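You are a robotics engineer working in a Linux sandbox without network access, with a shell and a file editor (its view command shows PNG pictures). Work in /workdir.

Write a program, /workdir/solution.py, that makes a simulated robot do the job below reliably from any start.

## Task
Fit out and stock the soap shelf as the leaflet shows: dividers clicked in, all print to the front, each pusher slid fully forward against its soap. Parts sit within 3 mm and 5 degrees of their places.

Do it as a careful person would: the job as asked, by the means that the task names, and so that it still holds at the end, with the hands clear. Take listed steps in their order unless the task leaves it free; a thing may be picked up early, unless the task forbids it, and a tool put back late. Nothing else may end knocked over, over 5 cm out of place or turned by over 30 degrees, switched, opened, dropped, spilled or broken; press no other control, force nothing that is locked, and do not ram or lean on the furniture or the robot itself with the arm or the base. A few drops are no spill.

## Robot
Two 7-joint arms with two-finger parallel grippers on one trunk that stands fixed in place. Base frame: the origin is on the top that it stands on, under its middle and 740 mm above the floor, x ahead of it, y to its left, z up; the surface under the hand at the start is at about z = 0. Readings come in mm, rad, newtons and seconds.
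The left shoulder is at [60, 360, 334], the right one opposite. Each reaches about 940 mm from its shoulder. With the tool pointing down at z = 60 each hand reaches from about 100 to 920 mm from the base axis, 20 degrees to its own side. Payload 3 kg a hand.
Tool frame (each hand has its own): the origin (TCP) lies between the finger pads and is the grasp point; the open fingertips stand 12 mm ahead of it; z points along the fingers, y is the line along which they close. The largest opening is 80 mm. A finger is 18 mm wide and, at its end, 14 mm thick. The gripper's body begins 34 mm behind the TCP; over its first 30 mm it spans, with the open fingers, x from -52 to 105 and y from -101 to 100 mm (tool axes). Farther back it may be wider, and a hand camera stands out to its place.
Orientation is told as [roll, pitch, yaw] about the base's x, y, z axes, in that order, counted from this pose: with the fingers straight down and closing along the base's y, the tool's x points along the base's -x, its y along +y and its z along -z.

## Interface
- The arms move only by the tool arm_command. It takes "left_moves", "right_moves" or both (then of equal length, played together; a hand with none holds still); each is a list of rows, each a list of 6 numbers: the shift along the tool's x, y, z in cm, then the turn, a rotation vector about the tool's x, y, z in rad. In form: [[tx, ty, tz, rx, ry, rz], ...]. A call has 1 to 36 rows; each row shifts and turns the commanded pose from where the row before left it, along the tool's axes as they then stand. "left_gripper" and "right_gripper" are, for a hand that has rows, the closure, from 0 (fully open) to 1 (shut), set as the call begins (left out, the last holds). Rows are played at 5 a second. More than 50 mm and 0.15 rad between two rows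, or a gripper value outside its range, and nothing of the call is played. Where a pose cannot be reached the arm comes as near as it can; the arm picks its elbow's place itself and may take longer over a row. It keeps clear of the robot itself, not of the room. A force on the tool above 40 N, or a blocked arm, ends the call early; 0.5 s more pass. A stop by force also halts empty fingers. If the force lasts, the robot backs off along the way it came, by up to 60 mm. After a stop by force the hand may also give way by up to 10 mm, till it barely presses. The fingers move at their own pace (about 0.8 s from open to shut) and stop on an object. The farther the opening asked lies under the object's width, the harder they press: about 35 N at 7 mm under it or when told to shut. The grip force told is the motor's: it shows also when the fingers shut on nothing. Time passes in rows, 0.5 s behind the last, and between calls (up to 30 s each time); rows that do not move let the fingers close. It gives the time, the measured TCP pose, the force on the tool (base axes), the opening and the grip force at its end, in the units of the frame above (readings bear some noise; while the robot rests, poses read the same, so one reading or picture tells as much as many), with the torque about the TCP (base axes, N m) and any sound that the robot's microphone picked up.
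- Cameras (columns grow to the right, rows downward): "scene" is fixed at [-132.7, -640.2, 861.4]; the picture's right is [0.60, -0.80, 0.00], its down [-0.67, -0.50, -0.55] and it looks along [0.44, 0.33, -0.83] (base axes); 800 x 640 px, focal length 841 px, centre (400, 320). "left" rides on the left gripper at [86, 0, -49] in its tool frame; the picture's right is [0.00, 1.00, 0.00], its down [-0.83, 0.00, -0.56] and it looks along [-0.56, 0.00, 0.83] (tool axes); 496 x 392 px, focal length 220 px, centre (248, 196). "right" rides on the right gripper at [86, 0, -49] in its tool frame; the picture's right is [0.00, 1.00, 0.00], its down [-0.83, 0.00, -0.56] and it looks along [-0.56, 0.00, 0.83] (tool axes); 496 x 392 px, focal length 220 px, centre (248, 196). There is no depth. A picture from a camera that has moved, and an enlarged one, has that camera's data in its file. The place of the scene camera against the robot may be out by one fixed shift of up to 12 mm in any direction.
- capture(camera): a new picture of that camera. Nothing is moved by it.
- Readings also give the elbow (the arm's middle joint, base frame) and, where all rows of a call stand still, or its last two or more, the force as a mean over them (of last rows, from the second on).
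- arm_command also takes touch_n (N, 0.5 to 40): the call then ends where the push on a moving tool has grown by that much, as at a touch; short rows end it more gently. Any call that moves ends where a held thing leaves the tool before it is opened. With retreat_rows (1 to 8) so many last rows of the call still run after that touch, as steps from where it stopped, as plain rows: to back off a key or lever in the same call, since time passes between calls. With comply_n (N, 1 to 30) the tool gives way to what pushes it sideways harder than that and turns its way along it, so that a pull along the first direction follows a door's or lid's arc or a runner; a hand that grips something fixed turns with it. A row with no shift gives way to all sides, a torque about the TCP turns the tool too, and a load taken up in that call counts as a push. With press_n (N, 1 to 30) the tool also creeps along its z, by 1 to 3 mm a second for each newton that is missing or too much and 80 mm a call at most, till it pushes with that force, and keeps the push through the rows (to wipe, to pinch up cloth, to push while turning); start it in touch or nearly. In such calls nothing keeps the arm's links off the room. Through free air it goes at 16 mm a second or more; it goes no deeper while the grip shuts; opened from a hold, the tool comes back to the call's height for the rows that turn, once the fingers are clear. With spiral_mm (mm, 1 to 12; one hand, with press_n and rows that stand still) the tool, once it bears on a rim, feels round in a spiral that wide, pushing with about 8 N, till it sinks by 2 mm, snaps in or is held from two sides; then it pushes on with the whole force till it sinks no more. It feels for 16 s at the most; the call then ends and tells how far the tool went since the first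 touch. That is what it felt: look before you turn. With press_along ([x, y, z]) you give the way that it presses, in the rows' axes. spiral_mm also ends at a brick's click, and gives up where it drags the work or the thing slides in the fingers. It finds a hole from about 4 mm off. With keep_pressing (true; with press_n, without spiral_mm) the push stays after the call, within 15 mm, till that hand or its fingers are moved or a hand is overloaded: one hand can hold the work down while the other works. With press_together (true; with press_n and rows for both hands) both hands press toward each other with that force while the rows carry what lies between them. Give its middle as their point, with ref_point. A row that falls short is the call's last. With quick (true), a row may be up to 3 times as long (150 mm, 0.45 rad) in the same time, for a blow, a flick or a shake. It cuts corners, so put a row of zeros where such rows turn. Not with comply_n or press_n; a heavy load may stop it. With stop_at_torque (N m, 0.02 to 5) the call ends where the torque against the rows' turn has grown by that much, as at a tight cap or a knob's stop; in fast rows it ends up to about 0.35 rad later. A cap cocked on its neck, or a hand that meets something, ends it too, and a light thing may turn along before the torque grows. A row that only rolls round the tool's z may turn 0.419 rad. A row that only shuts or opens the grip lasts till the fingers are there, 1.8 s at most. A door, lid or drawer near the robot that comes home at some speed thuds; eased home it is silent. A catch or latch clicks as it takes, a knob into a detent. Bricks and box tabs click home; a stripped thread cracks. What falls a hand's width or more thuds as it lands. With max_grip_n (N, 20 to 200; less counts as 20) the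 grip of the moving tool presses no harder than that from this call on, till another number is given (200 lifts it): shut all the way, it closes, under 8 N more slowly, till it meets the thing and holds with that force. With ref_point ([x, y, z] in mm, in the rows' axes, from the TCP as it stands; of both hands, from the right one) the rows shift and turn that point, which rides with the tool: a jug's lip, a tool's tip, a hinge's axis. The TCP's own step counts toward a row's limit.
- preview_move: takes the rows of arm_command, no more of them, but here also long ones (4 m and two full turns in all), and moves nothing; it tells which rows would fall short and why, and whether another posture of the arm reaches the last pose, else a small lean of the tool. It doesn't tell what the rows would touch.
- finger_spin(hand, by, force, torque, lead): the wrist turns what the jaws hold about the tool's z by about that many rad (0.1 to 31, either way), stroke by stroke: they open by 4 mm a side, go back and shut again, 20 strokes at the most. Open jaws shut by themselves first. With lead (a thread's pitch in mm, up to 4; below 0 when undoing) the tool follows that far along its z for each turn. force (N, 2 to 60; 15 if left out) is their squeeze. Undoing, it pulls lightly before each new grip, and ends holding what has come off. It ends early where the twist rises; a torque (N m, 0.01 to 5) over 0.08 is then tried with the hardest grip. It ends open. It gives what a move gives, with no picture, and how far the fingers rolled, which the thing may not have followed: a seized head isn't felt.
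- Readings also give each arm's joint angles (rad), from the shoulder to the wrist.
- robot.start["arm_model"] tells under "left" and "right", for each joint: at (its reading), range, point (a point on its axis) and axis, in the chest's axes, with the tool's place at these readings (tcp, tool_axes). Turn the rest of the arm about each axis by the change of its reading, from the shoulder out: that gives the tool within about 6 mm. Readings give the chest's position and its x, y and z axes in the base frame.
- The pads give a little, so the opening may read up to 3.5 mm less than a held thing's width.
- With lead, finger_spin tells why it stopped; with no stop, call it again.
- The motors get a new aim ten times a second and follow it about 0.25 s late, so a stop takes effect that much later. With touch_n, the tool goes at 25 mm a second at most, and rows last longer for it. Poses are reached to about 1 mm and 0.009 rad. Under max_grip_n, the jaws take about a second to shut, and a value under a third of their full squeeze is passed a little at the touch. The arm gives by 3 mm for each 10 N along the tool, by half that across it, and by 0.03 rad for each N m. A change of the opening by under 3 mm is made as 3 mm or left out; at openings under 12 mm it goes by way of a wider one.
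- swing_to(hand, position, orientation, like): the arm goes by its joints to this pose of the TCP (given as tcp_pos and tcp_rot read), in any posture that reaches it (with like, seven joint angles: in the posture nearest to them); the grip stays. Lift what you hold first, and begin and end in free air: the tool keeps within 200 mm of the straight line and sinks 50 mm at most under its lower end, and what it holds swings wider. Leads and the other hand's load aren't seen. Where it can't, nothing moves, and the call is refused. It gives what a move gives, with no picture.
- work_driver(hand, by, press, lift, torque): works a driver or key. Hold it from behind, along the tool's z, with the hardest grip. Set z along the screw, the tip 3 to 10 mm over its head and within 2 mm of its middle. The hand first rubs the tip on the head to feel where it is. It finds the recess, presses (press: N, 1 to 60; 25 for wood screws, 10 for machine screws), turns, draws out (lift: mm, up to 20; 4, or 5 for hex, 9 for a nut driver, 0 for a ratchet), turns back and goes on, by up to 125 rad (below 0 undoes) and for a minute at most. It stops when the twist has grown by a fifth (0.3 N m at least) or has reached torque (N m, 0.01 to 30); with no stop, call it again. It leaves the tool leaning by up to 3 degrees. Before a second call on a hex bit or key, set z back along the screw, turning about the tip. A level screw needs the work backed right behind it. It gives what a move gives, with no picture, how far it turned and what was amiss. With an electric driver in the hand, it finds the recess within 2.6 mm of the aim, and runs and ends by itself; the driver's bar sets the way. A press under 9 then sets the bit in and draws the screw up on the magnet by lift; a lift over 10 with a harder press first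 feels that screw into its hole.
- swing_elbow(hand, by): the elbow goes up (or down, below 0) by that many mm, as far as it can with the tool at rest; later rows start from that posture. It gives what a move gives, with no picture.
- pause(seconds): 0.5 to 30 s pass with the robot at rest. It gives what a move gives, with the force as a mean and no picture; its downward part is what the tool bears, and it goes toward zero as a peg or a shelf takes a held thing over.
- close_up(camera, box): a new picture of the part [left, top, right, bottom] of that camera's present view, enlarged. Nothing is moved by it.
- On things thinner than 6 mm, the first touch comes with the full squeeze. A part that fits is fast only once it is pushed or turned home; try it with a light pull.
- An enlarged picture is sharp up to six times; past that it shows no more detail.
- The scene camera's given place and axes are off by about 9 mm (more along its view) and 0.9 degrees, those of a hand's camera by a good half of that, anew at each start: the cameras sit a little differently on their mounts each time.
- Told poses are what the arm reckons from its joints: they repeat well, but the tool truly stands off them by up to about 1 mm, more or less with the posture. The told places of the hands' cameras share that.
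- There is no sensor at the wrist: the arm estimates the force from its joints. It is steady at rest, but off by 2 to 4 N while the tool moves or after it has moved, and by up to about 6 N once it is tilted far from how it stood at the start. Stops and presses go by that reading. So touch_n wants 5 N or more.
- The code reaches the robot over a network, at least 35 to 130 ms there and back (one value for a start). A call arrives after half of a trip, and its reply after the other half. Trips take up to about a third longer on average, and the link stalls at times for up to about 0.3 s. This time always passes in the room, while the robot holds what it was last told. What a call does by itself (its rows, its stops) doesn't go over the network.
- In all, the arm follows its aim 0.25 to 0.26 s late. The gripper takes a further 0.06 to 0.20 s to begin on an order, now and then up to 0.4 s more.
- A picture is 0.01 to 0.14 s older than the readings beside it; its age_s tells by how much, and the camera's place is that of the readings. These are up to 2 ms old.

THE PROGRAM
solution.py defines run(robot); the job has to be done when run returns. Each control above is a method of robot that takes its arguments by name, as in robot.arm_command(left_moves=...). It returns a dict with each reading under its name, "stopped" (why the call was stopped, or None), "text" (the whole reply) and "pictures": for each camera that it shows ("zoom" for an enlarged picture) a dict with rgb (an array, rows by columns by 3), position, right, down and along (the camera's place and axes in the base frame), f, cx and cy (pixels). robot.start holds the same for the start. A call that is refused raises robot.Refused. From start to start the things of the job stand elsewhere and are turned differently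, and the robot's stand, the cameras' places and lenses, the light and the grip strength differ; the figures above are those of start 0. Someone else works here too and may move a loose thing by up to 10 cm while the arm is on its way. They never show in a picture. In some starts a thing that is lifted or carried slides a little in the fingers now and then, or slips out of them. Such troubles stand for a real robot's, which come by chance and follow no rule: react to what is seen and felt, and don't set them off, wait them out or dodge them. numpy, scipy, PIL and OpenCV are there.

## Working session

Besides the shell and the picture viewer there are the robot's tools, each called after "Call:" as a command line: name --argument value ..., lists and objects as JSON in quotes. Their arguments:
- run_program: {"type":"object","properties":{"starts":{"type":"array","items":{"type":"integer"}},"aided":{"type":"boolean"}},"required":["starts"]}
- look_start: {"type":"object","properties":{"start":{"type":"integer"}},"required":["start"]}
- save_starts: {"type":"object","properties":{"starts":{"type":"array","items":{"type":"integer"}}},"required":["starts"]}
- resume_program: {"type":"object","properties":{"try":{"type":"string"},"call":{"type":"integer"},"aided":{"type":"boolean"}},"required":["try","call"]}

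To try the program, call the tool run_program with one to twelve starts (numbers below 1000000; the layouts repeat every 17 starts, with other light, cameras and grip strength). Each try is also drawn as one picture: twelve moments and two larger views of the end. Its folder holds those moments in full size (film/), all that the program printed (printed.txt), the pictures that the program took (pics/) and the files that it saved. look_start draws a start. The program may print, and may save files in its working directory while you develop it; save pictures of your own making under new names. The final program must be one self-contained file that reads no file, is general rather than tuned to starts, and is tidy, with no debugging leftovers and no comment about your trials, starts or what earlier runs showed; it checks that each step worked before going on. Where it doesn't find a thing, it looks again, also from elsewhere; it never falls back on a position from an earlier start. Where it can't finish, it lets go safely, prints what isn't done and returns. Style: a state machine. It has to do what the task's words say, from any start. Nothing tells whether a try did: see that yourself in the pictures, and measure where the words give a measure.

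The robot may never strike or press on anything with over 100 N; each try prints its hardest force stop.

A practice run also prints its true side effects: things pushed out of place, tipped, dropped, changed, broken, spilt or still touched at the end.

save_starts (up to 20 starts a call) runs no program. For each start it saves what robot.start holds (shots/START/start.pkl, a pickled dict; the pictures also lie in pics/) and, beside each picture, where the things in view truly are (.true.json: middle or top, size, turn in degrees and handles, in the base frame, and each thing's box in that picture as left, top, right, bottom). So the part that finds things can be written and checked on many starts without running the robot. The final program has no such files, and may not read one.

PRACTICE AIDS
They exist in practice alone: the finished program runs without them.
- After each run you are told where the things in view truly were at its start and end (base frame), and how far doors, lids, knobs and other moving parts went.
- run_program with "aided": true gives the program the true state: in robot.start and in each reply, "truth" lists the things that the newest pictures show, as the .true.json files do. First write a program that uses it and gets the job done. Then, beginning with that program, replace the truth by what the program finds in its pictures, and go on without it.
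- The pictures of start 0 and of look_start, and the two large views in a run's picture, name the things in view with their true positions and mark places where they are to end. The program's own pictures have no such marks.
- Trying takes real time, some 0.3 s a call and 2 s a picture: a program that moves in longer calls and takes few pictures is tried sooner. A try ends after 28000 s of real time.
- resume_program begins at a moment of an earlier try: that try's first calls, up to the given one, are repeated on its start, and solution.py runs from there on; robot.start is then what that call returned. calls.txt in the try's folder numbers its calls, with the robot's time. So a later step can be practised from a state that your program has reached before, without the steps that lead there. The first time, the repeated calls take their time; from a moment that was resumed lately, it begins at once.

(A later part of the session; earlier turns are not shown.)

View /workdir/v/scenes0.png

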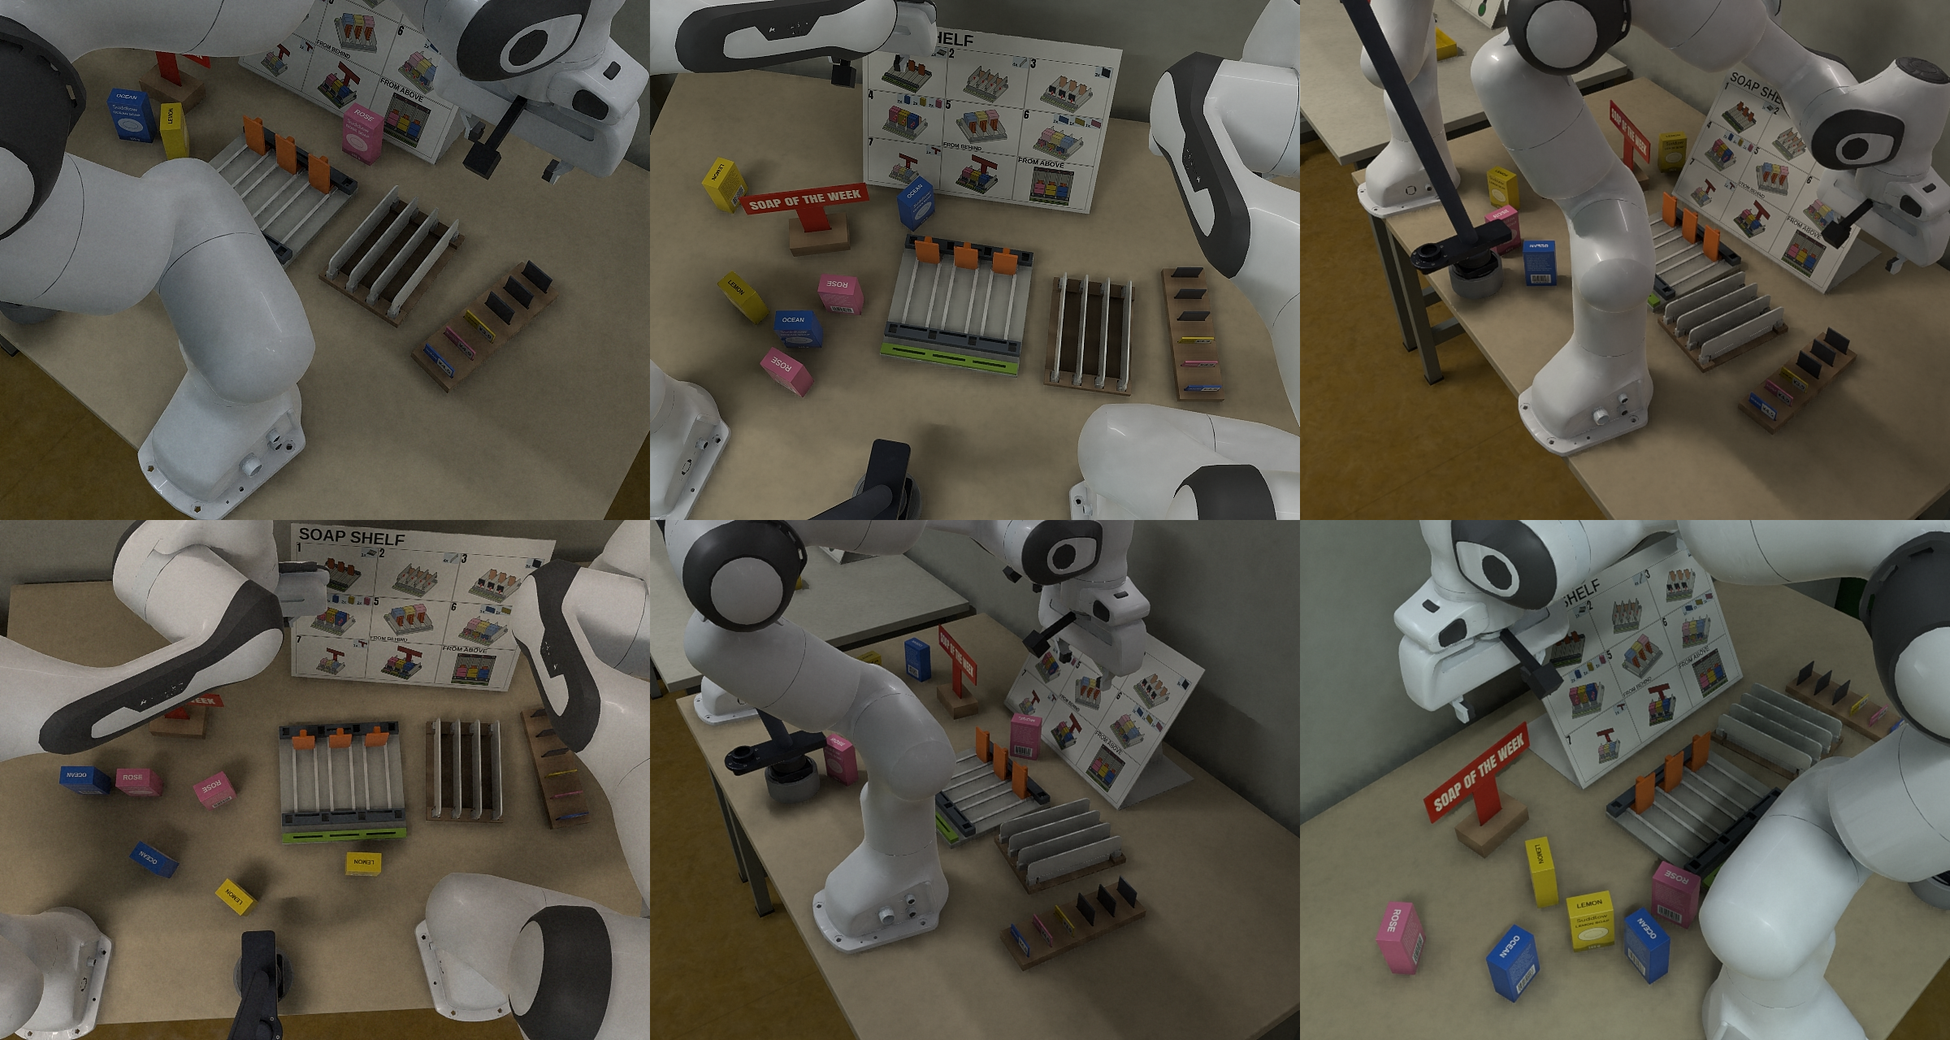

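View /workdir/v/scenes1.png

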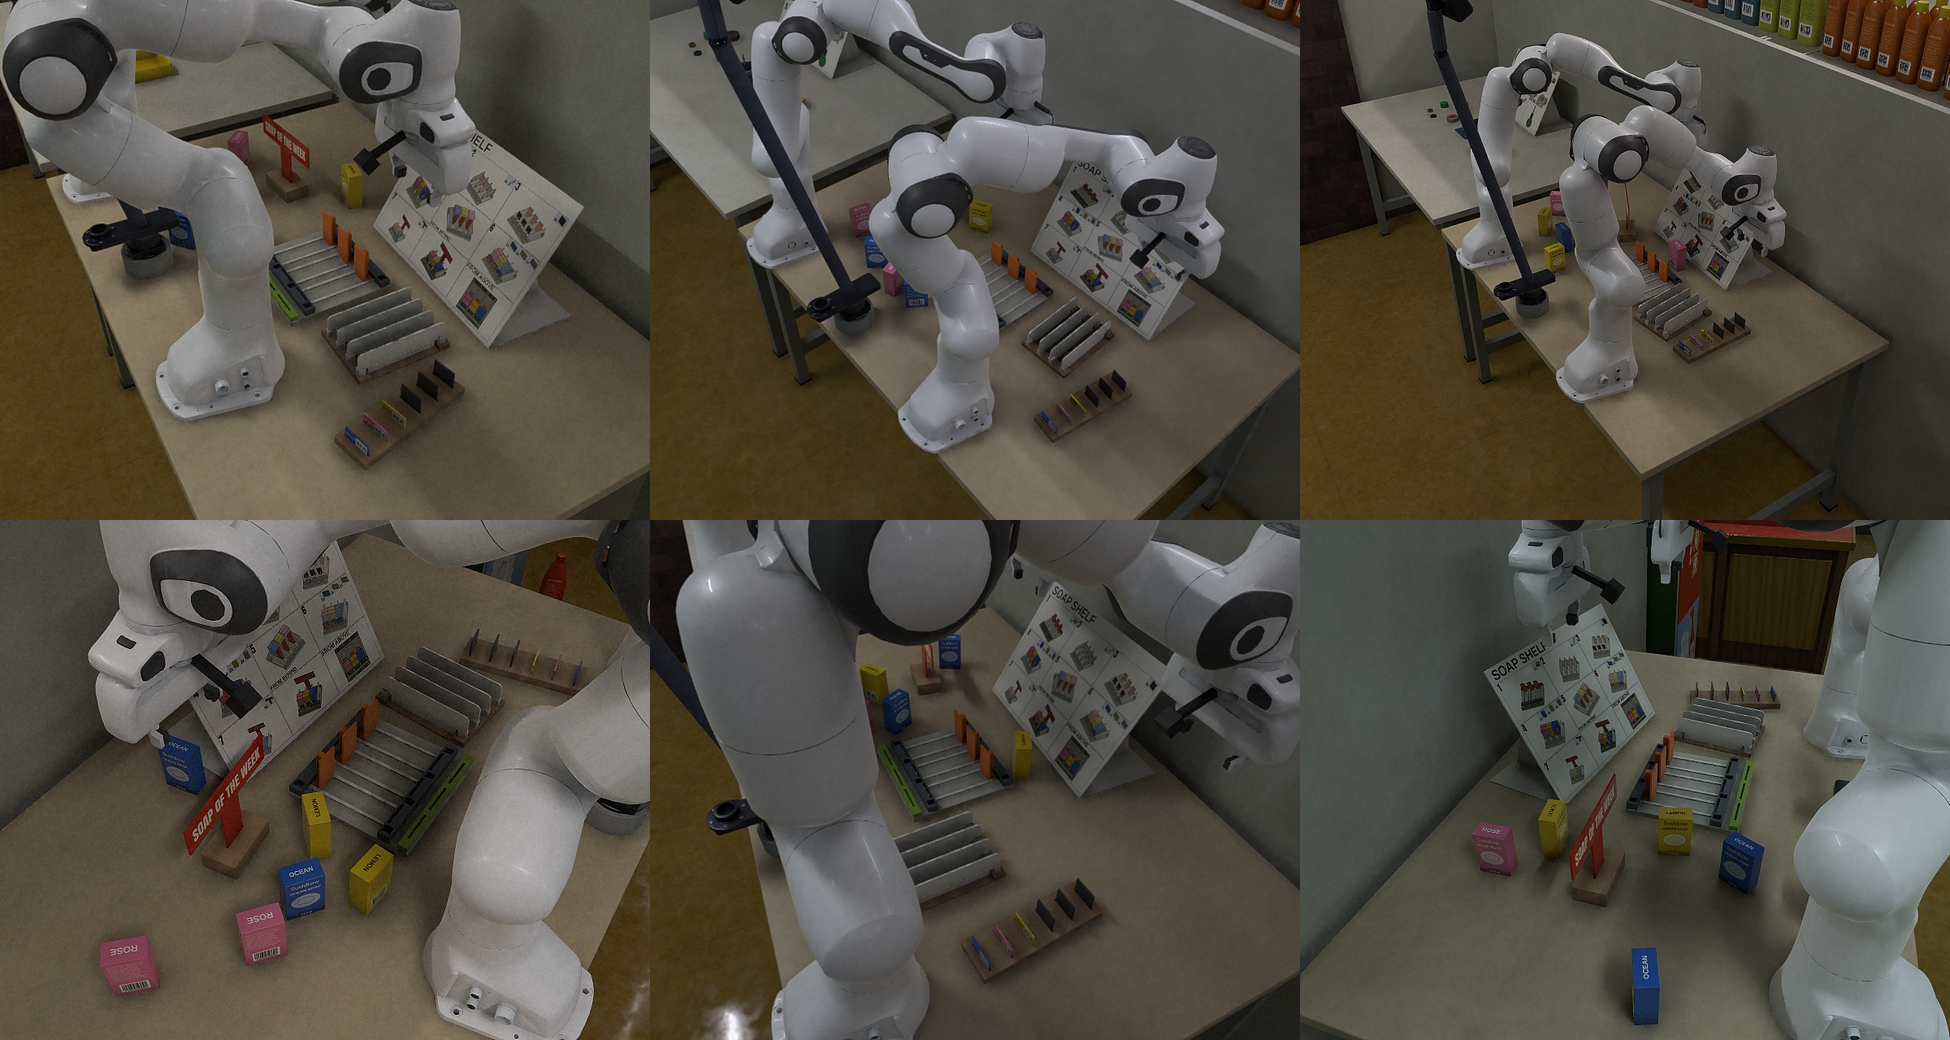

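View /workdir/v/scenes2.png

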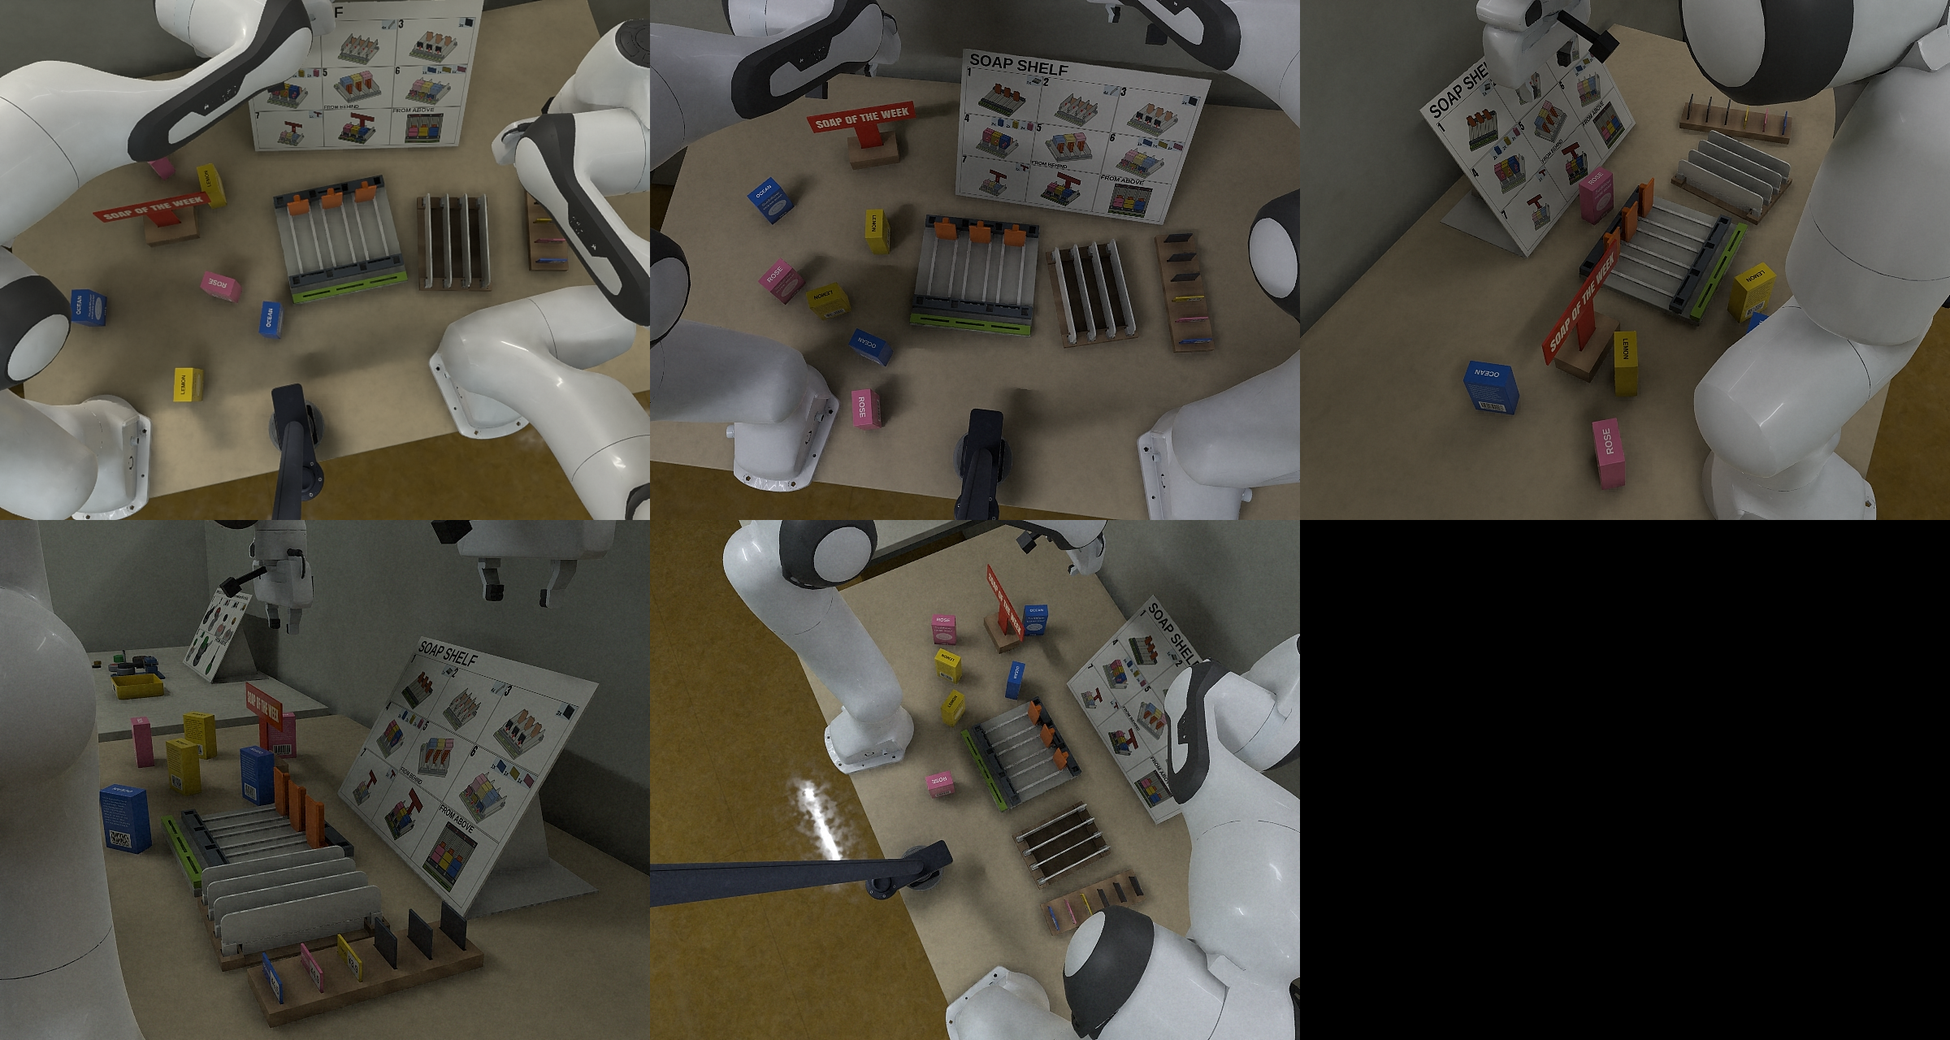

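```bash
cd /workdir; python3 -c "
import json
for i in range(17):
    t=json.load(open(f'shots/{i}/pics/000_scene.true.json'))['things']
    t=sorted(t,key=lambda a:(a['name'].split()[-1],a['name']))
    print(i,' | '.join(a['name'].replace(' soap','').replace('front ','')[:7]+' %d,%d@%d'%(a['centre'][0],a['centre'][1],a['yaw']) for a in t))
"
```

```text
0 lemon b 490,290@-176 | lemon b 328,23@43 | ocean b 315,109@-62 | ocean b 560,169@121 | rose bo 516,-218@-89 | divider 371,-327@-89 | divider 371,-363@-89 | divider 372,-399@-89 | divider 372,-435@-89 | offer s 425,129@-86 | stop 377,-555@-102 | stop 416,-564@-102 | stop 456,-573@-102 | lemon t 338,-547@-102 | ocean t 260,-530@-102 | rose ti 299,-538@-102
1 lemon b 272,298@-121 | lemon b 476,396@169 | ocean b 495,54@-32 | ocean b 234,194@-80 | rose bo 304,142@93 | rose bo 162,192@69 | divider 316,-221@-89 | divider 317,-257@-89 | divider 317,-293@-89 | offer s 423,216@-73 | stop 367,-438@-81 | stop 407,-432@-81 | stop 446,-425@-81 | lemon t 328,-444@-81 | ocean t 249,-457@-81 | rose ti 288,-450@-81
2 lemon b 551,92@-23 | lemon b 159,181@-73 | ocean b 102,-69@146 | rose bo 92,58@6 | divider 310,-310@-94 | divider 308,-345@-94 | divider 305,-381@-94 | divider 302,-417@-94 | ticket  324,-535@-83 | offer s 435,105@-101 | stop 344,-533@-83 | stop 384,-528@-83 | stop 423,-523@-83 | lemon t 304,-538@-83 | ocean t 225,-547@-83 | rose ti 265,-542@-83
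3 lemon b 178,-178@85 | lemon b 130,41@48 | ocean b 201,184@56 | ocean b 350,311@87 | rose bo 342,213@-92 | rose bo 320,77@116 | divider 350,-327@-95 | divider 347,-362@-95 | divider 344,-398@-95 | offer s 468,151@-97 | stop 368,-548@-83 | stop 408,-543@-83 | stop 448,-538@-83 | lemon t 329,-553@-83 | ocean t 249,-563@-83 | rose ti 289,-558@-83
4 lemon b 282,248@13 | ocean b 410,244@101 | rose bo 94,-22@-69 | rose bo 448,-151@131 | divider 343,-366@-99 | divider 338,-401@-99 | divider 332,-437@-99 | divider 327,-472@-99 | leaflet 600,-186@-93 | offer s 423,81@-97 | stop 273,-568@-94 | stop 313,-571@-94 | stop 353,-574@-94 | lemon t 233,-566@-94 | ocean t 153,-560@-94 | rose ti 193,-563@-94
5 lemon b 404,426@150 | lemon b 294,432@-122 | ocean b 216,405@-9 | ocean b 319,545@104 | rose bo 454,627@131 | rose bo 243,320@17 | divider 351,-19@-83 | divider 355,-55@-83 | divider 359,-91@-83 | offer s 551,408@-83 | stop 333,-230@-91 | stop 373,-230@-91 | stop 413,-231@-91 | lemon t 293,-230@-91 | ocean t 213,-229@-91 | rose ti 253,-229@-91
6 lemon b 484,-8@-103 | ocean b 92,29@-53 | ocean b 80,129@-92 | rose bo 319,261@-134 | divider 309,-376@-91 | divider 309,-412@-91 | divider 309,-448@-91 | divider 308,-484@-91 | divider 309,-430@-91 | offer s 376,111@-85 | stop 258,-587@-77 | stop 297,-578@-77 | stop 336,-569@-77 | lemon t 219,-595@-77 | ocean t 141,-613@-77 | rose ti 180,-604@-77
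7 lemon b 470,63@-62 | ocean b 156,-52@146 | ocean b 159,126@-42 | rose bo 144,23@22 | rose bo 200,261@-11 | divider 368,-336@-86 | divider 370,-372@-86 | divider 372,-408@-86 | divider 374,-444@-86 | offer s 385,199@-102 | stop 278,-553@-97 | stop 318,-558@-97 | stop 358,-563@-97 | lemon t 239,-548@-97 | ocean t 159,-538@-97 | rose ti 199,-543@-97
8 lemon b 235,368@43 | lemon b 156,145@4 | ocean b 239,240@87 | rose bo 338,454@-42 | rose bo 498,-61@86 | divider 323,-215@-81 | divider 329,-250@-81 | divider 334,-286@-81 | divider 340,-321@-81 | offer s 467,196@-119 | stop 379,-422@-89 | stop 419,-421@-89 | stop 459,-420@-89 | lemon t 339,-423@-89 | ocean t 259,-424@-89 | rose ti 299,-424@-89
9 lemon b 234,353@85 | lemon b 353,316@-43 | ocean b 601,336@-172 | ocean b 306,419@-126 | rose bo 308,506@52 | rose bo 421,637@46 | divider 352,-17@-96 | divider 348,-53@-96 | divider 345,-89@-96 | offer s 449,394@-82 | stop 280,-240@-80 | stop 320,-234@-80 | stop 359,-227@-80 | lemon t 241,-247@-80 | ocean t 162,-260@-80 | rose ti 202,-254@-80
10 lemon b 485,-23@64 | lemon b 286,362@121 | ocean b 298,233@28 | ocean b 517,426@-26 | rose bo 215,258@117 | divider 229,-129@-89 | divider 230,-165@-89 | divider 231,-201@-89 | divider 231,-237@-89 | offer s 425,375@-99 | stop 337,-363@-85 | stop 377,-359@-85 | stop 417,-356@-85 | lemon t 297,-366@-85 | ocean t 217,-373@-85 | rose ti 257,-370@-85
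11 lemon b 328,134@-165 | lemon b 535,193@-83 | ocean b 206,174@156 | ocean b 290,438@-69 | rose bo 609,273@-175 | divider 330,-231@-97 | divider 326,-266@-97 | divider 321,-302@-97 | divider 317,-338@-97 | offer s 429,249@-89 | stop 336,-451@-73 | stop 374,-439@-73 | stop 413,-428@-73 | lemon t 298,-462@-73 | ocean t 221,-485@-73 | rose ti 259,-474@-73
12 lemon b 113,177@-11 | lemon b 482,75@3 | ocean b 291,342@-10 | ocean b 197,7@-18 | rose bo 567,177@30 | rose bo 279,89@62 | divider 292,-318@-102 | divider 284,-353@-102 | divider 276,-388@-102 | offer s 429,172@-91 | stop 320,-568@-103 | stop 359,-577@-103 | stop 398,-586@-103 | lemon t 281,-559@-103 | ocean t 203,-541@-103 | rose ti 242,-550@-103
13 lemon b 388,246@-172 | lemon b 241,312@116 | ocean b 164,219@73 | ocean b 431,468@-39 | rose bo 56,208@-166 | rose bo 269,407@-32 | divider 307,-119@-75 | divider 316,-154@-75 | divider 326,-189@-75 | offer s 583,295@-74 | stop 364,-342@-81 | stop 404,-335@-81 | stop 443,-328@-81 | lemon t 325,-348@-81 | ocean t 246,-361@-81 | rose ti 285,-355@-81
14 lemon b 167,95@59 | lemon b 286,299@119 | ocean b 130,185@-85 | ocean b 435,418@18 | rose bo 244,427@-52 | rose bo 490,16@-100 | divider 305,-120@-99 | divider 299,-156@-99 | divider 293,-191@-99 | offer s 361,280@-90 | stop 371,-340@-77 | stop 410,-330@-77 | stop 449,-321@-77 | lemon t 333,-349@-77 | ocean t 255,-368@-77 | rose ti 294,-358@-77
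15 lemon b 295,267@107 | lemon b 369,454@124 | ocean b 399,167@103 | ocean b 171,71@132 | rose bo 517,379@168 | rose bo 253,456@87 | divider 318,-153@-93 | divider 316,-189@-93 | divider 314,-225@-93 | offer s 451,285@-90 | stop 370,-336@-91 | stop 410,-337@-91 | stop 450,-337@-91 | lemon t 330,-335@-91 | ocean t 250,-334@-91 | rose ti 290,-335@-91
16 lemon b 271,427@128 | lemon b 232,316@32 | ocean b 404,317@-131 | ocean b 530,450@-24 | rose bo 307,528@-30 | rose bo 122,154@170 | divider 318,-38@-90 | divider 318,-74@-90 | divider 318,-110@-90 | offer s 449,474@-92 | stop 338,-241@-96 | stop 378,-245@-96 | stop 418,-249@-96 | lemon t 298,-237@-96 | ocean t 219,-229@-96 | rose ti 259,-233@-96
```

```bash
cd /workdir; cat > lib0.py <<'EOF'
import numpy as np, pickle
from scipy.spatial.transform import Rotation as Rot
from PIL import Image
R0=np.diag([-1.,1.,-1.])
def rpy2R(r): return Rot.from_euler('xyz',r).as_matrix()@R0
def Rz(a): return Rot.from_euler('z',a).as_matrix()
def Ry(a): return Rot.from_euler('y',a).as_matrix()
def Rx(a): return Rot.from_euler('x',a).as_matrix()
class H:
    def __init__(s,robot):
        s.r=robot; s.st=robot.start; s.n=0
        s.cmd={h:(np.array(s.st[h+'_tcp_pos'],float),rpy2R(s.st[h+'_tcp_rot'])) for h in('left','right')}
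    def pose(s,h): return np.array(s.st[h+'_tcp_pos'],float),rpy2R(s.st[h+'_tcp_rot'])
    def move(s,h,p,R=None,grip=None,step=45,hold=0,**kw):
        p0,Ra=s.pose(h); p=np.array(p,float)
        if R is None: R=Ra
        rv=Rot.from_matrix(Ra.T@R).as_rotvec()
        n=max(1,int(np.ceil(max(np.linalg.norm(p-p0)/step,np.linalg.norm(rv)/0.14))))
        rows=[]
        for i in range(n):
            Ri=Ra@Rot.from_rotvec(rv*i/n).as_matrix()
            rows.append([float(x) for x in list(Ri.T@(p-p0)/n/10)+list(rv/n)])
        rows+= [[0.]*6]*hold
        for k in range(0,len(rows),36):
            a={h+'_moves':rows[k:k+36]}
            if grip is not None: a[h+'_gripper']=grip
            s.st=s.r.arm_command(**a,**kw)
        pp,RR=s.pose(h)
        print('move',h,np.round(p,1),'->',np.round(pp,1),'rot err',np.round(Rot.from_matrix(RR@R.T).as_rotvec(),3),s.st['stopped'],'F',s.st[h+'_ft_force'],'w',s.st[h+'_gripper_width'],'t',s.st['time_s'])
        return s.st
    def snap(s,cam,name,box=None):
        r=s.r.capture(camera=cam) if box is None else s.r.close_up(camera=cam,box=box)
        p=list(r['pictures'].values())[0]
        d=dict(p); d['truth']=r.get('truth'); d['state']={k:v for k,v in s.st.items() if k not in('pictures','text','arm_model')}
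        pickle.dump(d,open(name+'.pkl','wb')); Image.fromarray(p['rgb']).save(name+'.png')
        return r
EOF
cat lib0.py > solution.py; cat >> solution.py <<'EOF'
def run(robot):
    h=H(robot)
    print(robot.start.get('truth'))
    r=h.snap('scene','leaf',[360,40,720,290]); print(r['text'], r.keys(), {k:(v.shape if k=='rgb' else v) for k,v in r['pictures']['zoom'].items()})
    for i in range(3):
        for j in range(3):
            x=425+j*100-i*12; y=125+i*52+j*9
            h.snap('scene',f'leaf{i}{j}',[x-62+10,y-45,x+62+10,y+45])
    h.snap('scene','shelf',[310,250,490,420])
    h.snap('scene','rack',[480,280,620,440])
    h.snap('scene','holder',[600,270,720,440])
    r=h.move('left',[350,250,300]); print(r['text'], r.keys(), r['pictures'].keys())
    r=h.snap('left','l1',[148,60,348,220]); print(r['text'], r.keys(), {k:(v.shape if k=='rgb' else v) for k,v in r['pictures']['zoom'].items()})
EOF
```

```text
(no output)
```

Call:
run_program --starts '[13]' --aided true

```text
start 13: the program ran to its end; ended at 6 s after 15 calls; force stops 0; side effects: none; picture: runs/003_start13/film.png
truly, at the start (base frame, mm): front stop middle [364.0, -342.0, 27.0], turned -81.0 degrees; rose soap ticket middle [285.0, -355.0, 21.0], turned -81.0 degrees; rose soap box middle [56.0, 208.0, 44.0], turned -166.0 degrees; rose soap box middle [269.0, 407.0, 44.0], turned -32.0 degrees; front stop middle [404.0, -335.0, 27.0], turned -81.0 degrees; lemon soap ticket middle [325.0, -348.0, 21.0], turned -81.0 degrees; lemon soap box middle [388.0, 246.0, 44.0], turned -172.0 degrees; lemon soap box middle [241.0, 312.0, 44.0], turned 116.0 degrees; front stop middle [443.0, -328.0, 27.0], turned -81.0 degrees; ocean soap ticket middle [246.0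, -361.0, 21.0], turned -81.0 degrees; ocean soap box middle [164.0, 219.0, 44.0], turned 73.0 degrees; ocean soap box middle [431.0, 468.0, 44.0], turned -39.0 degrees; offer sign middle [583.0, 295.0, 82.0], turned -74.0 degrees; divider middle [307.0, -119.0, 30.0], turned -75.0 degrees; divider middle [316.0, -154.0, 30.0], turned -75.0 degrees; divider middle [326.0, -189.0, 30.0], turned -75.0 degrees
truly, at the end (base frame, mm): front stop middle [364.0, -342.0, 27.0], turned -81.0 degrees; rose soap ticket middle [285.0, -355.0, 21.0], turned -81.0 degrees; rose soap box middle [56.0, 208.0, 44.0], turned -166.0 degrees; rose soap box middle [269.0, 407.0, 44.0], turned -32.0 degrees; front stop middle [404.0, -335.0, 27.0], turned -81.0 degrees; lemon soap ticket middle [325.0, -348.0, 21.0], turned -81.0 degrees; lemon soap box middle [388.0, 246.0, 44.0], turned -172.0 degrees; lemon soap box middle [241.0, 312.0, 44.0], turned 116.0 degrees; front stop middle [443.0, -328.0, 27.0], turned -81.0 degrees; ocean soap ticket middle [246.0, -361.0, 21.0], turned -81.0 degrees; ocean soap box middle [164.0, 219.0, 44.0], turned 73.0 degrees; ocean soap box middle [431.0, 468.0, 44.0], turned -39.0 degrees; offer sign middle [583.0, 295.0, 82.0], turned -74.0 degrees; divider middle [307.0, -119.0, 30.0], turned -75.0 degrees; divider middle [316.0, -154.0, 30.0], turned -75.0 degrees; divider middle [326.0, -189.0, 30.0], turned -75.0 degrees
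, 52.0], 'yaw': -75.0, 'tilt': 0, 'foot_top_z': [4.0, 56.0]}, {'name': 'divider', 'centre': [316.0, -154.0, 30.0], 'size': [12.0, 180.0, 52.0], 'yaw': -75.0, 'tilt': 0, 'foot_top_z': [4.0, 56.0]}, {'name': 'divider', 'centre': [326.0, -189.0, 30.0], 'size': [12.0, 180.0, 52.0], 'yaw': -75.0, 'tilt': 0, 'foot_top_z': [4.0, 56.0]}]
2.22 times; it has an f, cx and cy of its own dict_keys(['stopped', 'text', '2.22 times; it has an f, cx and cy of its own', 'truth', 'pictures']) {'position': array([ -34.6,   -2.4, 1079.4]), 'right': array([ 0.1091, -0.994 ,  0.    ]), 'down': array([-0.9331, -0.1024, -0.3447]), 'along': array([ 0.3426,  0.0376, -0.9387]), 'f': 1620.2, 'cx': 88.9, 'cy': 664.4, 'age_s': 0.045, 'rgb': (640, 800, 3)}
move left [350. 250. 300.] -> [349.8 250.6 299.4] rot err [-0.    -0.002  0.002] None F [1.6, -1.0, -0.4] w 80.1 t 6.3
time_s: 6.3
left_tcp_pos: [349.8, 250.6, 299.4]
left_tcp_rot: [0.0, -0.002, 0.0]
left_ft_force: [1.6, -1.0, -0.4]
left_wrist_torque: [0.14, 0.12, -0.16]
left_gripper_width: 80.1
left_finger_force: 0.1
left_joint angles: [0.213, -0.752, 0.15, 2.826, 0.115, 1.063, 0.265]
left_elbow: [-96.0, 381.0, 620.0]
right_tcp_pos: [651.6, -178.9, 373.0]
right_tcp_rot: [0.0, 0.0, 0.0]
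right_ft_force: [0.0, 0.2, 0.2]
right_wrist_torque: [0.0, 0.02, -0.02]
right_gripper_width: 80.1
right_finger_force: 0.1
right_joint angles: [0.213, 0.192, 0.091, 1.716, -0.019, 1.236, 0.309]
right_elbow: [196.1, -322.9, 629.0]
left joints allow a turn about the tool's z of: [4.887, -2.443]
chest position: [-0.1, -0.1, 333.9]
chest axes: [[1.0, 0.0001, 0.0], [-0.0001, 1.0, 0.0], [0.0, 0.0, 1.0]] dict_keys(['stopped', 'text', 'time_s', 'left_tcp_pos', 'left_tcp_rot', 'left_ft_force', 'left_wrist_torque', 'left_gripper_width', 'left_finger_force', 'left_joint angles', 'left_elbow', 'right_tcp_pos', 'right_tcp_rot', 'right_ft_force', 'right_wrist_torque', 'right_gripper_width', 'right_finger_force', 'right_joint angles', 'right_elbow', "left joints allow a turn about the tool's z of", 'chest position', 'chest axes', 'truth', 'pictures']) dict_keys([])
2.45 times; it has an f, cx and cy of its own dict_keys(['stopped', 'text', '2.45 times; it has an f, cx and cy of its own', 'truth', 'pictures']) {'position': array([264.4, 249.3, 348. ]), 'right': array([ 1.3e-03,  1.0e+00, -1.0e-04]), 'down': array([ 0.8259, -0.001 ,  0.5637]), 'along': array([ 5.637e-01, -8.000e-04, -8.259e-01]), 'f': 538.8, 'cx': 248.0, 'cy': 333.2, 'age_s': 0.017, 'rgb': (392, 496, 3)}
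```

```bash
cd /workdir; ls -R runs/003_start13; cat runs/003_start13/calls.txt; ls
```

```text
runs/003_start13:
calls.txt
film
film.png
holder.pkl
holder.png
l1.pkl
l1.png
leaf.pkl
leaf.png
leaf00.pkl
leaf00.png
leaf01.pkl
leaf01.png
leaf02.pkl
leaf02.png
leaf10.pkl
leaf10.png
leaf11.pkl
leaf11.png
leaf12.pkl
leaf12.png
leaf20.pkl
leaf20.png
leaf21.pkl
leaf21.png
leaf22.pkl
leaf22.png
pics
printed.txt
rack.pkl
rack.png
shelf.pkl
shelf.png
solution.py

runs/003_start13/film:
00_0s.png
01_0s.png
02_0s.png
03_6s.png
04_6s.png
05_6s.png
06_6s.png
07_6s.png
08_6s.png
09_6s.png
10_6s.png
11_6s.png

runs/003_start13/pics:
000_left.json
000_left.png
000_right.json
000_right.png
000_scene.json
000_scene.png
001_zoom.json
001_zoom.png
002_zoom.json
002_zoom.png
003_zoom.json
003_zoom.png
004_zoom.json
004_zoom.png
005_zoom.json
005_zoom.png
006_zoom.json
006_zoom.png
007_zoom.json
007_zoom.png
008_zoom.json
008_zoom.png
009_zoom.json
009_zoom.png
010_zoom.json
010_zoom.png
011_zoom.json
011_zoom.png
012_zoom.json
012_zoom.png
013_zoom.json
013_zoom.png
016_zoom.json
016_zoom.png
1 0.1 s close_up
2 0.4 s close_up
3 0.8 s close_up
4 1.1 s close_up
5 1.5 s close_up
6 1.8 s close_up
7 2.1 s close_up
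8 2.5 s close_up
9 2.8 s close_up
10 3.2 s close_up
11 3.5 s close_up
12 3.9 s close_up
13 4.3 s close_up
14 6.3 s arm_command
15 6.4 s close_up
lib0.py
pics
runs
shots
solution.py
start0
v
```

View /workdir/runs/003_start13/leaf.png

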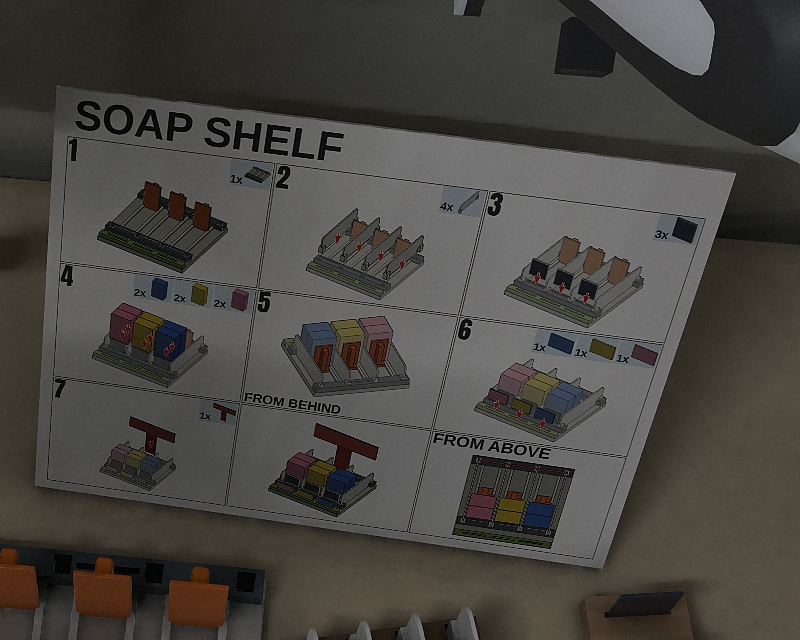

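```bash
cd /workdir; cat > mont.py <<'EOF'
import sys
from PIL import Image, ImageDraw
import numpy as np
def mont(files,out,cols=3,w=660,gain=None):
    ims=[f if isinstance(f,Image.Image) else Image.open(f).convert('RGB') for f in files]
    h=int(w*ims[0].size[1]/ims[0].size[0])
    rows=(len(ims)+cols-1)//cols
    W=Image.new('RGB',(cols*w,rows*h))
    for i,im in enumerate(ims):
        if gain:
            a=np.asarray(im).astype(float); a=255*np.clip(a/np.percentile(a,99.5),0,1)**0.8; im=Image.fromarray(a.astype(np.uint8))
        s=min(w/im.size[0],h/im.size[1])
        im=im.resize((int(im.size[0]*s),int(im.size[1]*s)),Image.LANCZOS)
        if isinstance(files[i],str): ImageDraw.Draw(im).text((3,3),files[i].split('/')[-1],fill=(255,255,0))
        W.paste(im,((i%cols)*w,(i//cols)*h))
    W.save(out)
if __name__=='__main__':
    mont(sys.argv[4:],sys.argv[1],int(sys.argv[2]),int(sys.argv[3]),gain=True)
EOF
python3 mont.py v/a.png 3 660 runs/003_start13/leaf??.png;  python3 mont.py v/b.png 3 660 runs/003_start13/{shelf,rack,holder}.png
```

```text
(no output)
```

View /workdir/v/a.png

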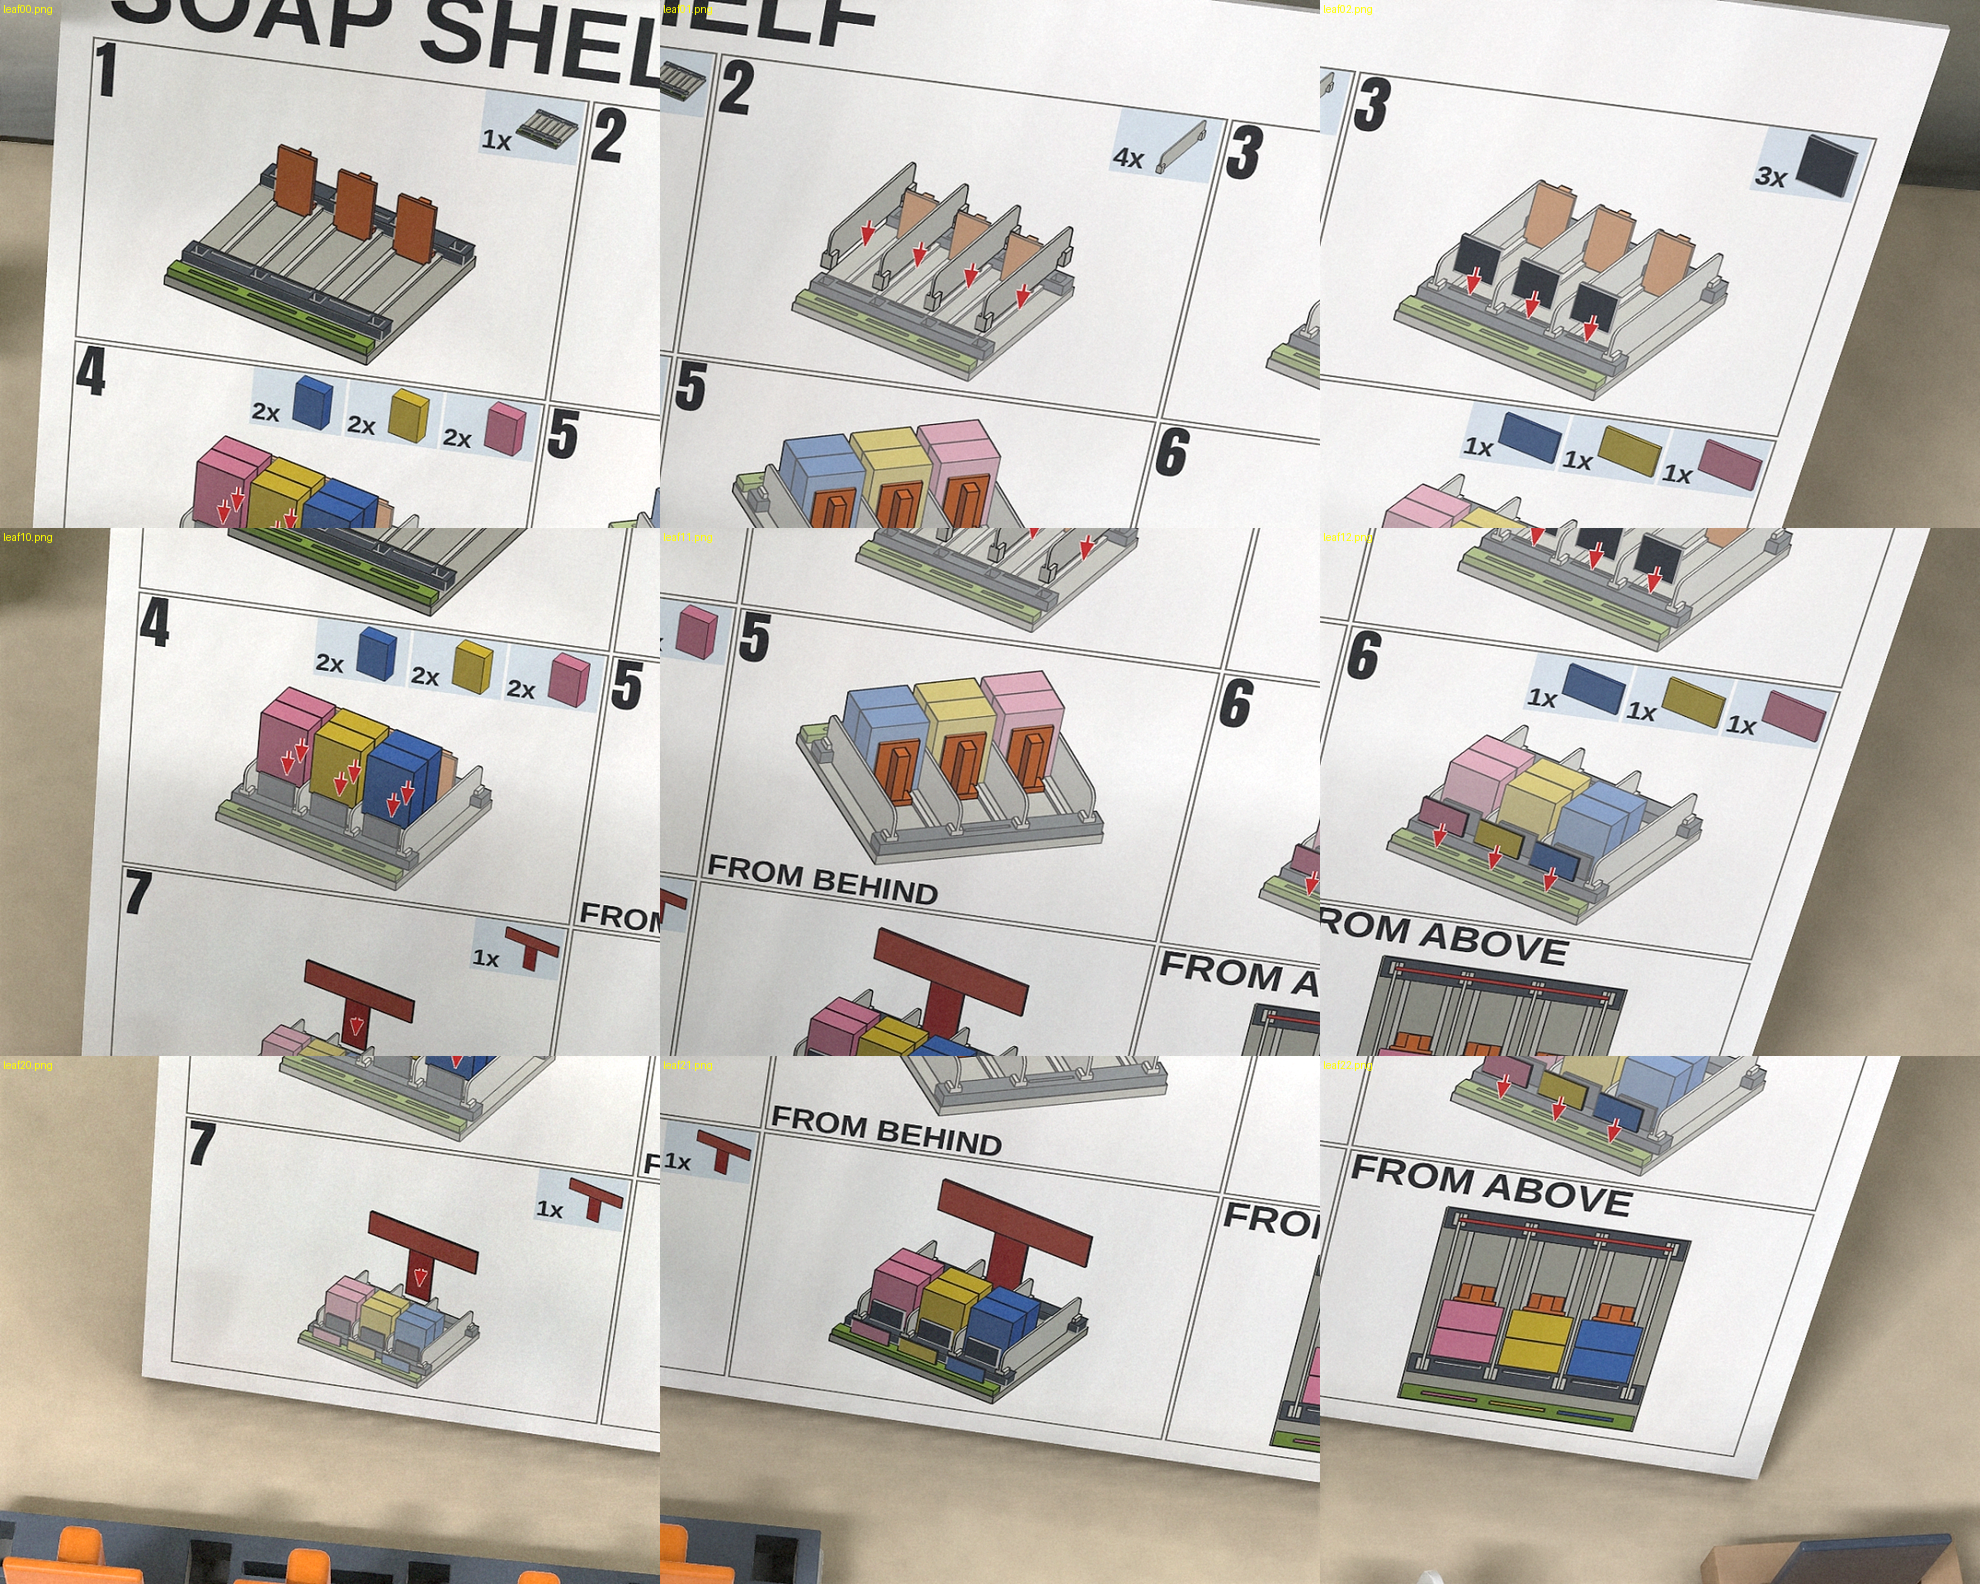

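View /workdir/v/b.png

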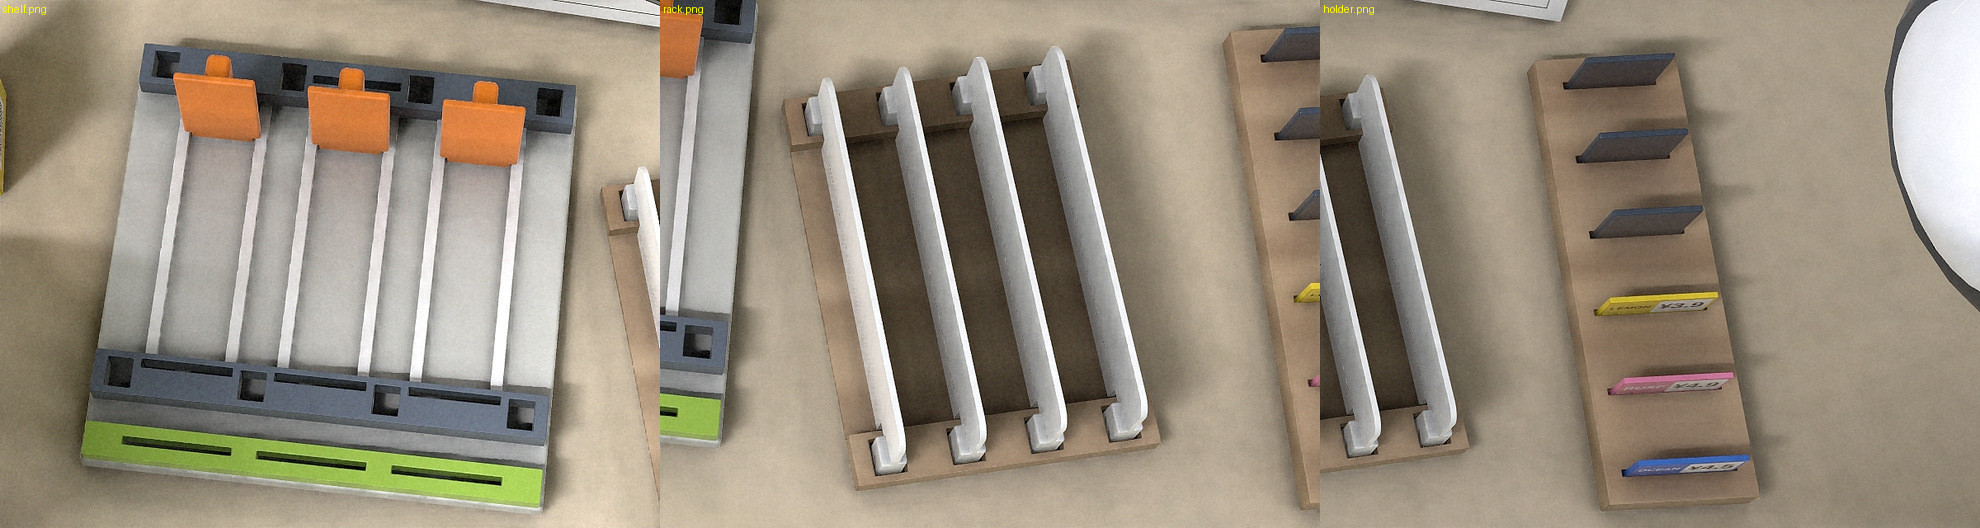

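```bash
cd /workdir; python3 -c "
import json
for i in range(17):
    t=json.load(open(f'shots/{i}/pics/000_scene.true.json'))['things']
    for a in t:
        if a['size'] not in ([44,3,46],[52,3,33],[58,32,88],[200,4,155],[12,180,52]): print(i,a)
import pickle, numpy as np
def bp(d,u,v,z):
    r=d['along']+d['right']*(u-d['cx'])/d['f']+d['down']*(v-d['cy'])/d['f']; return d['position']+r*(z-d['position'][2])/r[2]
d=pickle.load(open('runs/003_start13/shelf.pkl','rb')); print(d['rgb'].shape)
s=d['rgb'].shape[0]/528
for u,v in [(82,455),(543,502),(577,85),(145,44),(119,372),(252,385),(385,400),(521,414),(166,65),(549,102),(176,445),(311,460),(446,476)]: print(np.round(bp(d,u*s,v*s,18),1))
"
```

```text
2 {'name': 'ticket holder', 'centre': [324.0, -535.0, 8.0], 'size': [72.0, 230.0, 16.0], 'yaw': -83.0, 'tilt': 0, 'foot_top_z': [0.0, 16.0], 'box': [539, 408, 686, 536]}
4 {'name': 'leaflet', 'centre': [600.0, -186.0, 133.0], 'size': [420.0, 193.0, 265.0], 'yaw': -93.0, 'tilt': 0, 'foot_top_z': [0.0, 265.0], 'box': [435, 131, 684, 358]}
6 {'name': 'divider holder', 'centre': [309.0, -430.0, 6.0], 'size': [140.0, 190.0, 12.0], 'yaw': -91.0, 'tilt': 0, 'foot_top_z': [0.0, 12.0], 'box': [396, 403, 555, 475]}
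(640, 800, 3)
[218.8 145.4  18. ]
[220.  -76.7  18. ]
[438.1 -77.3  18. ]
[436.7 144.9  18. ]
[261.8 133.5  18. ]
[262.4  68.3  18. ]
[261.9   3.3  18. ]
[262.1 -62.8  18. ]
[426.2 132.6  18. ]
[427.1 -63.8  18. ]
[228.6 101.1  18. ]
[228.4  35.6  18. ]
[227.6 -29.5  18. ]
```

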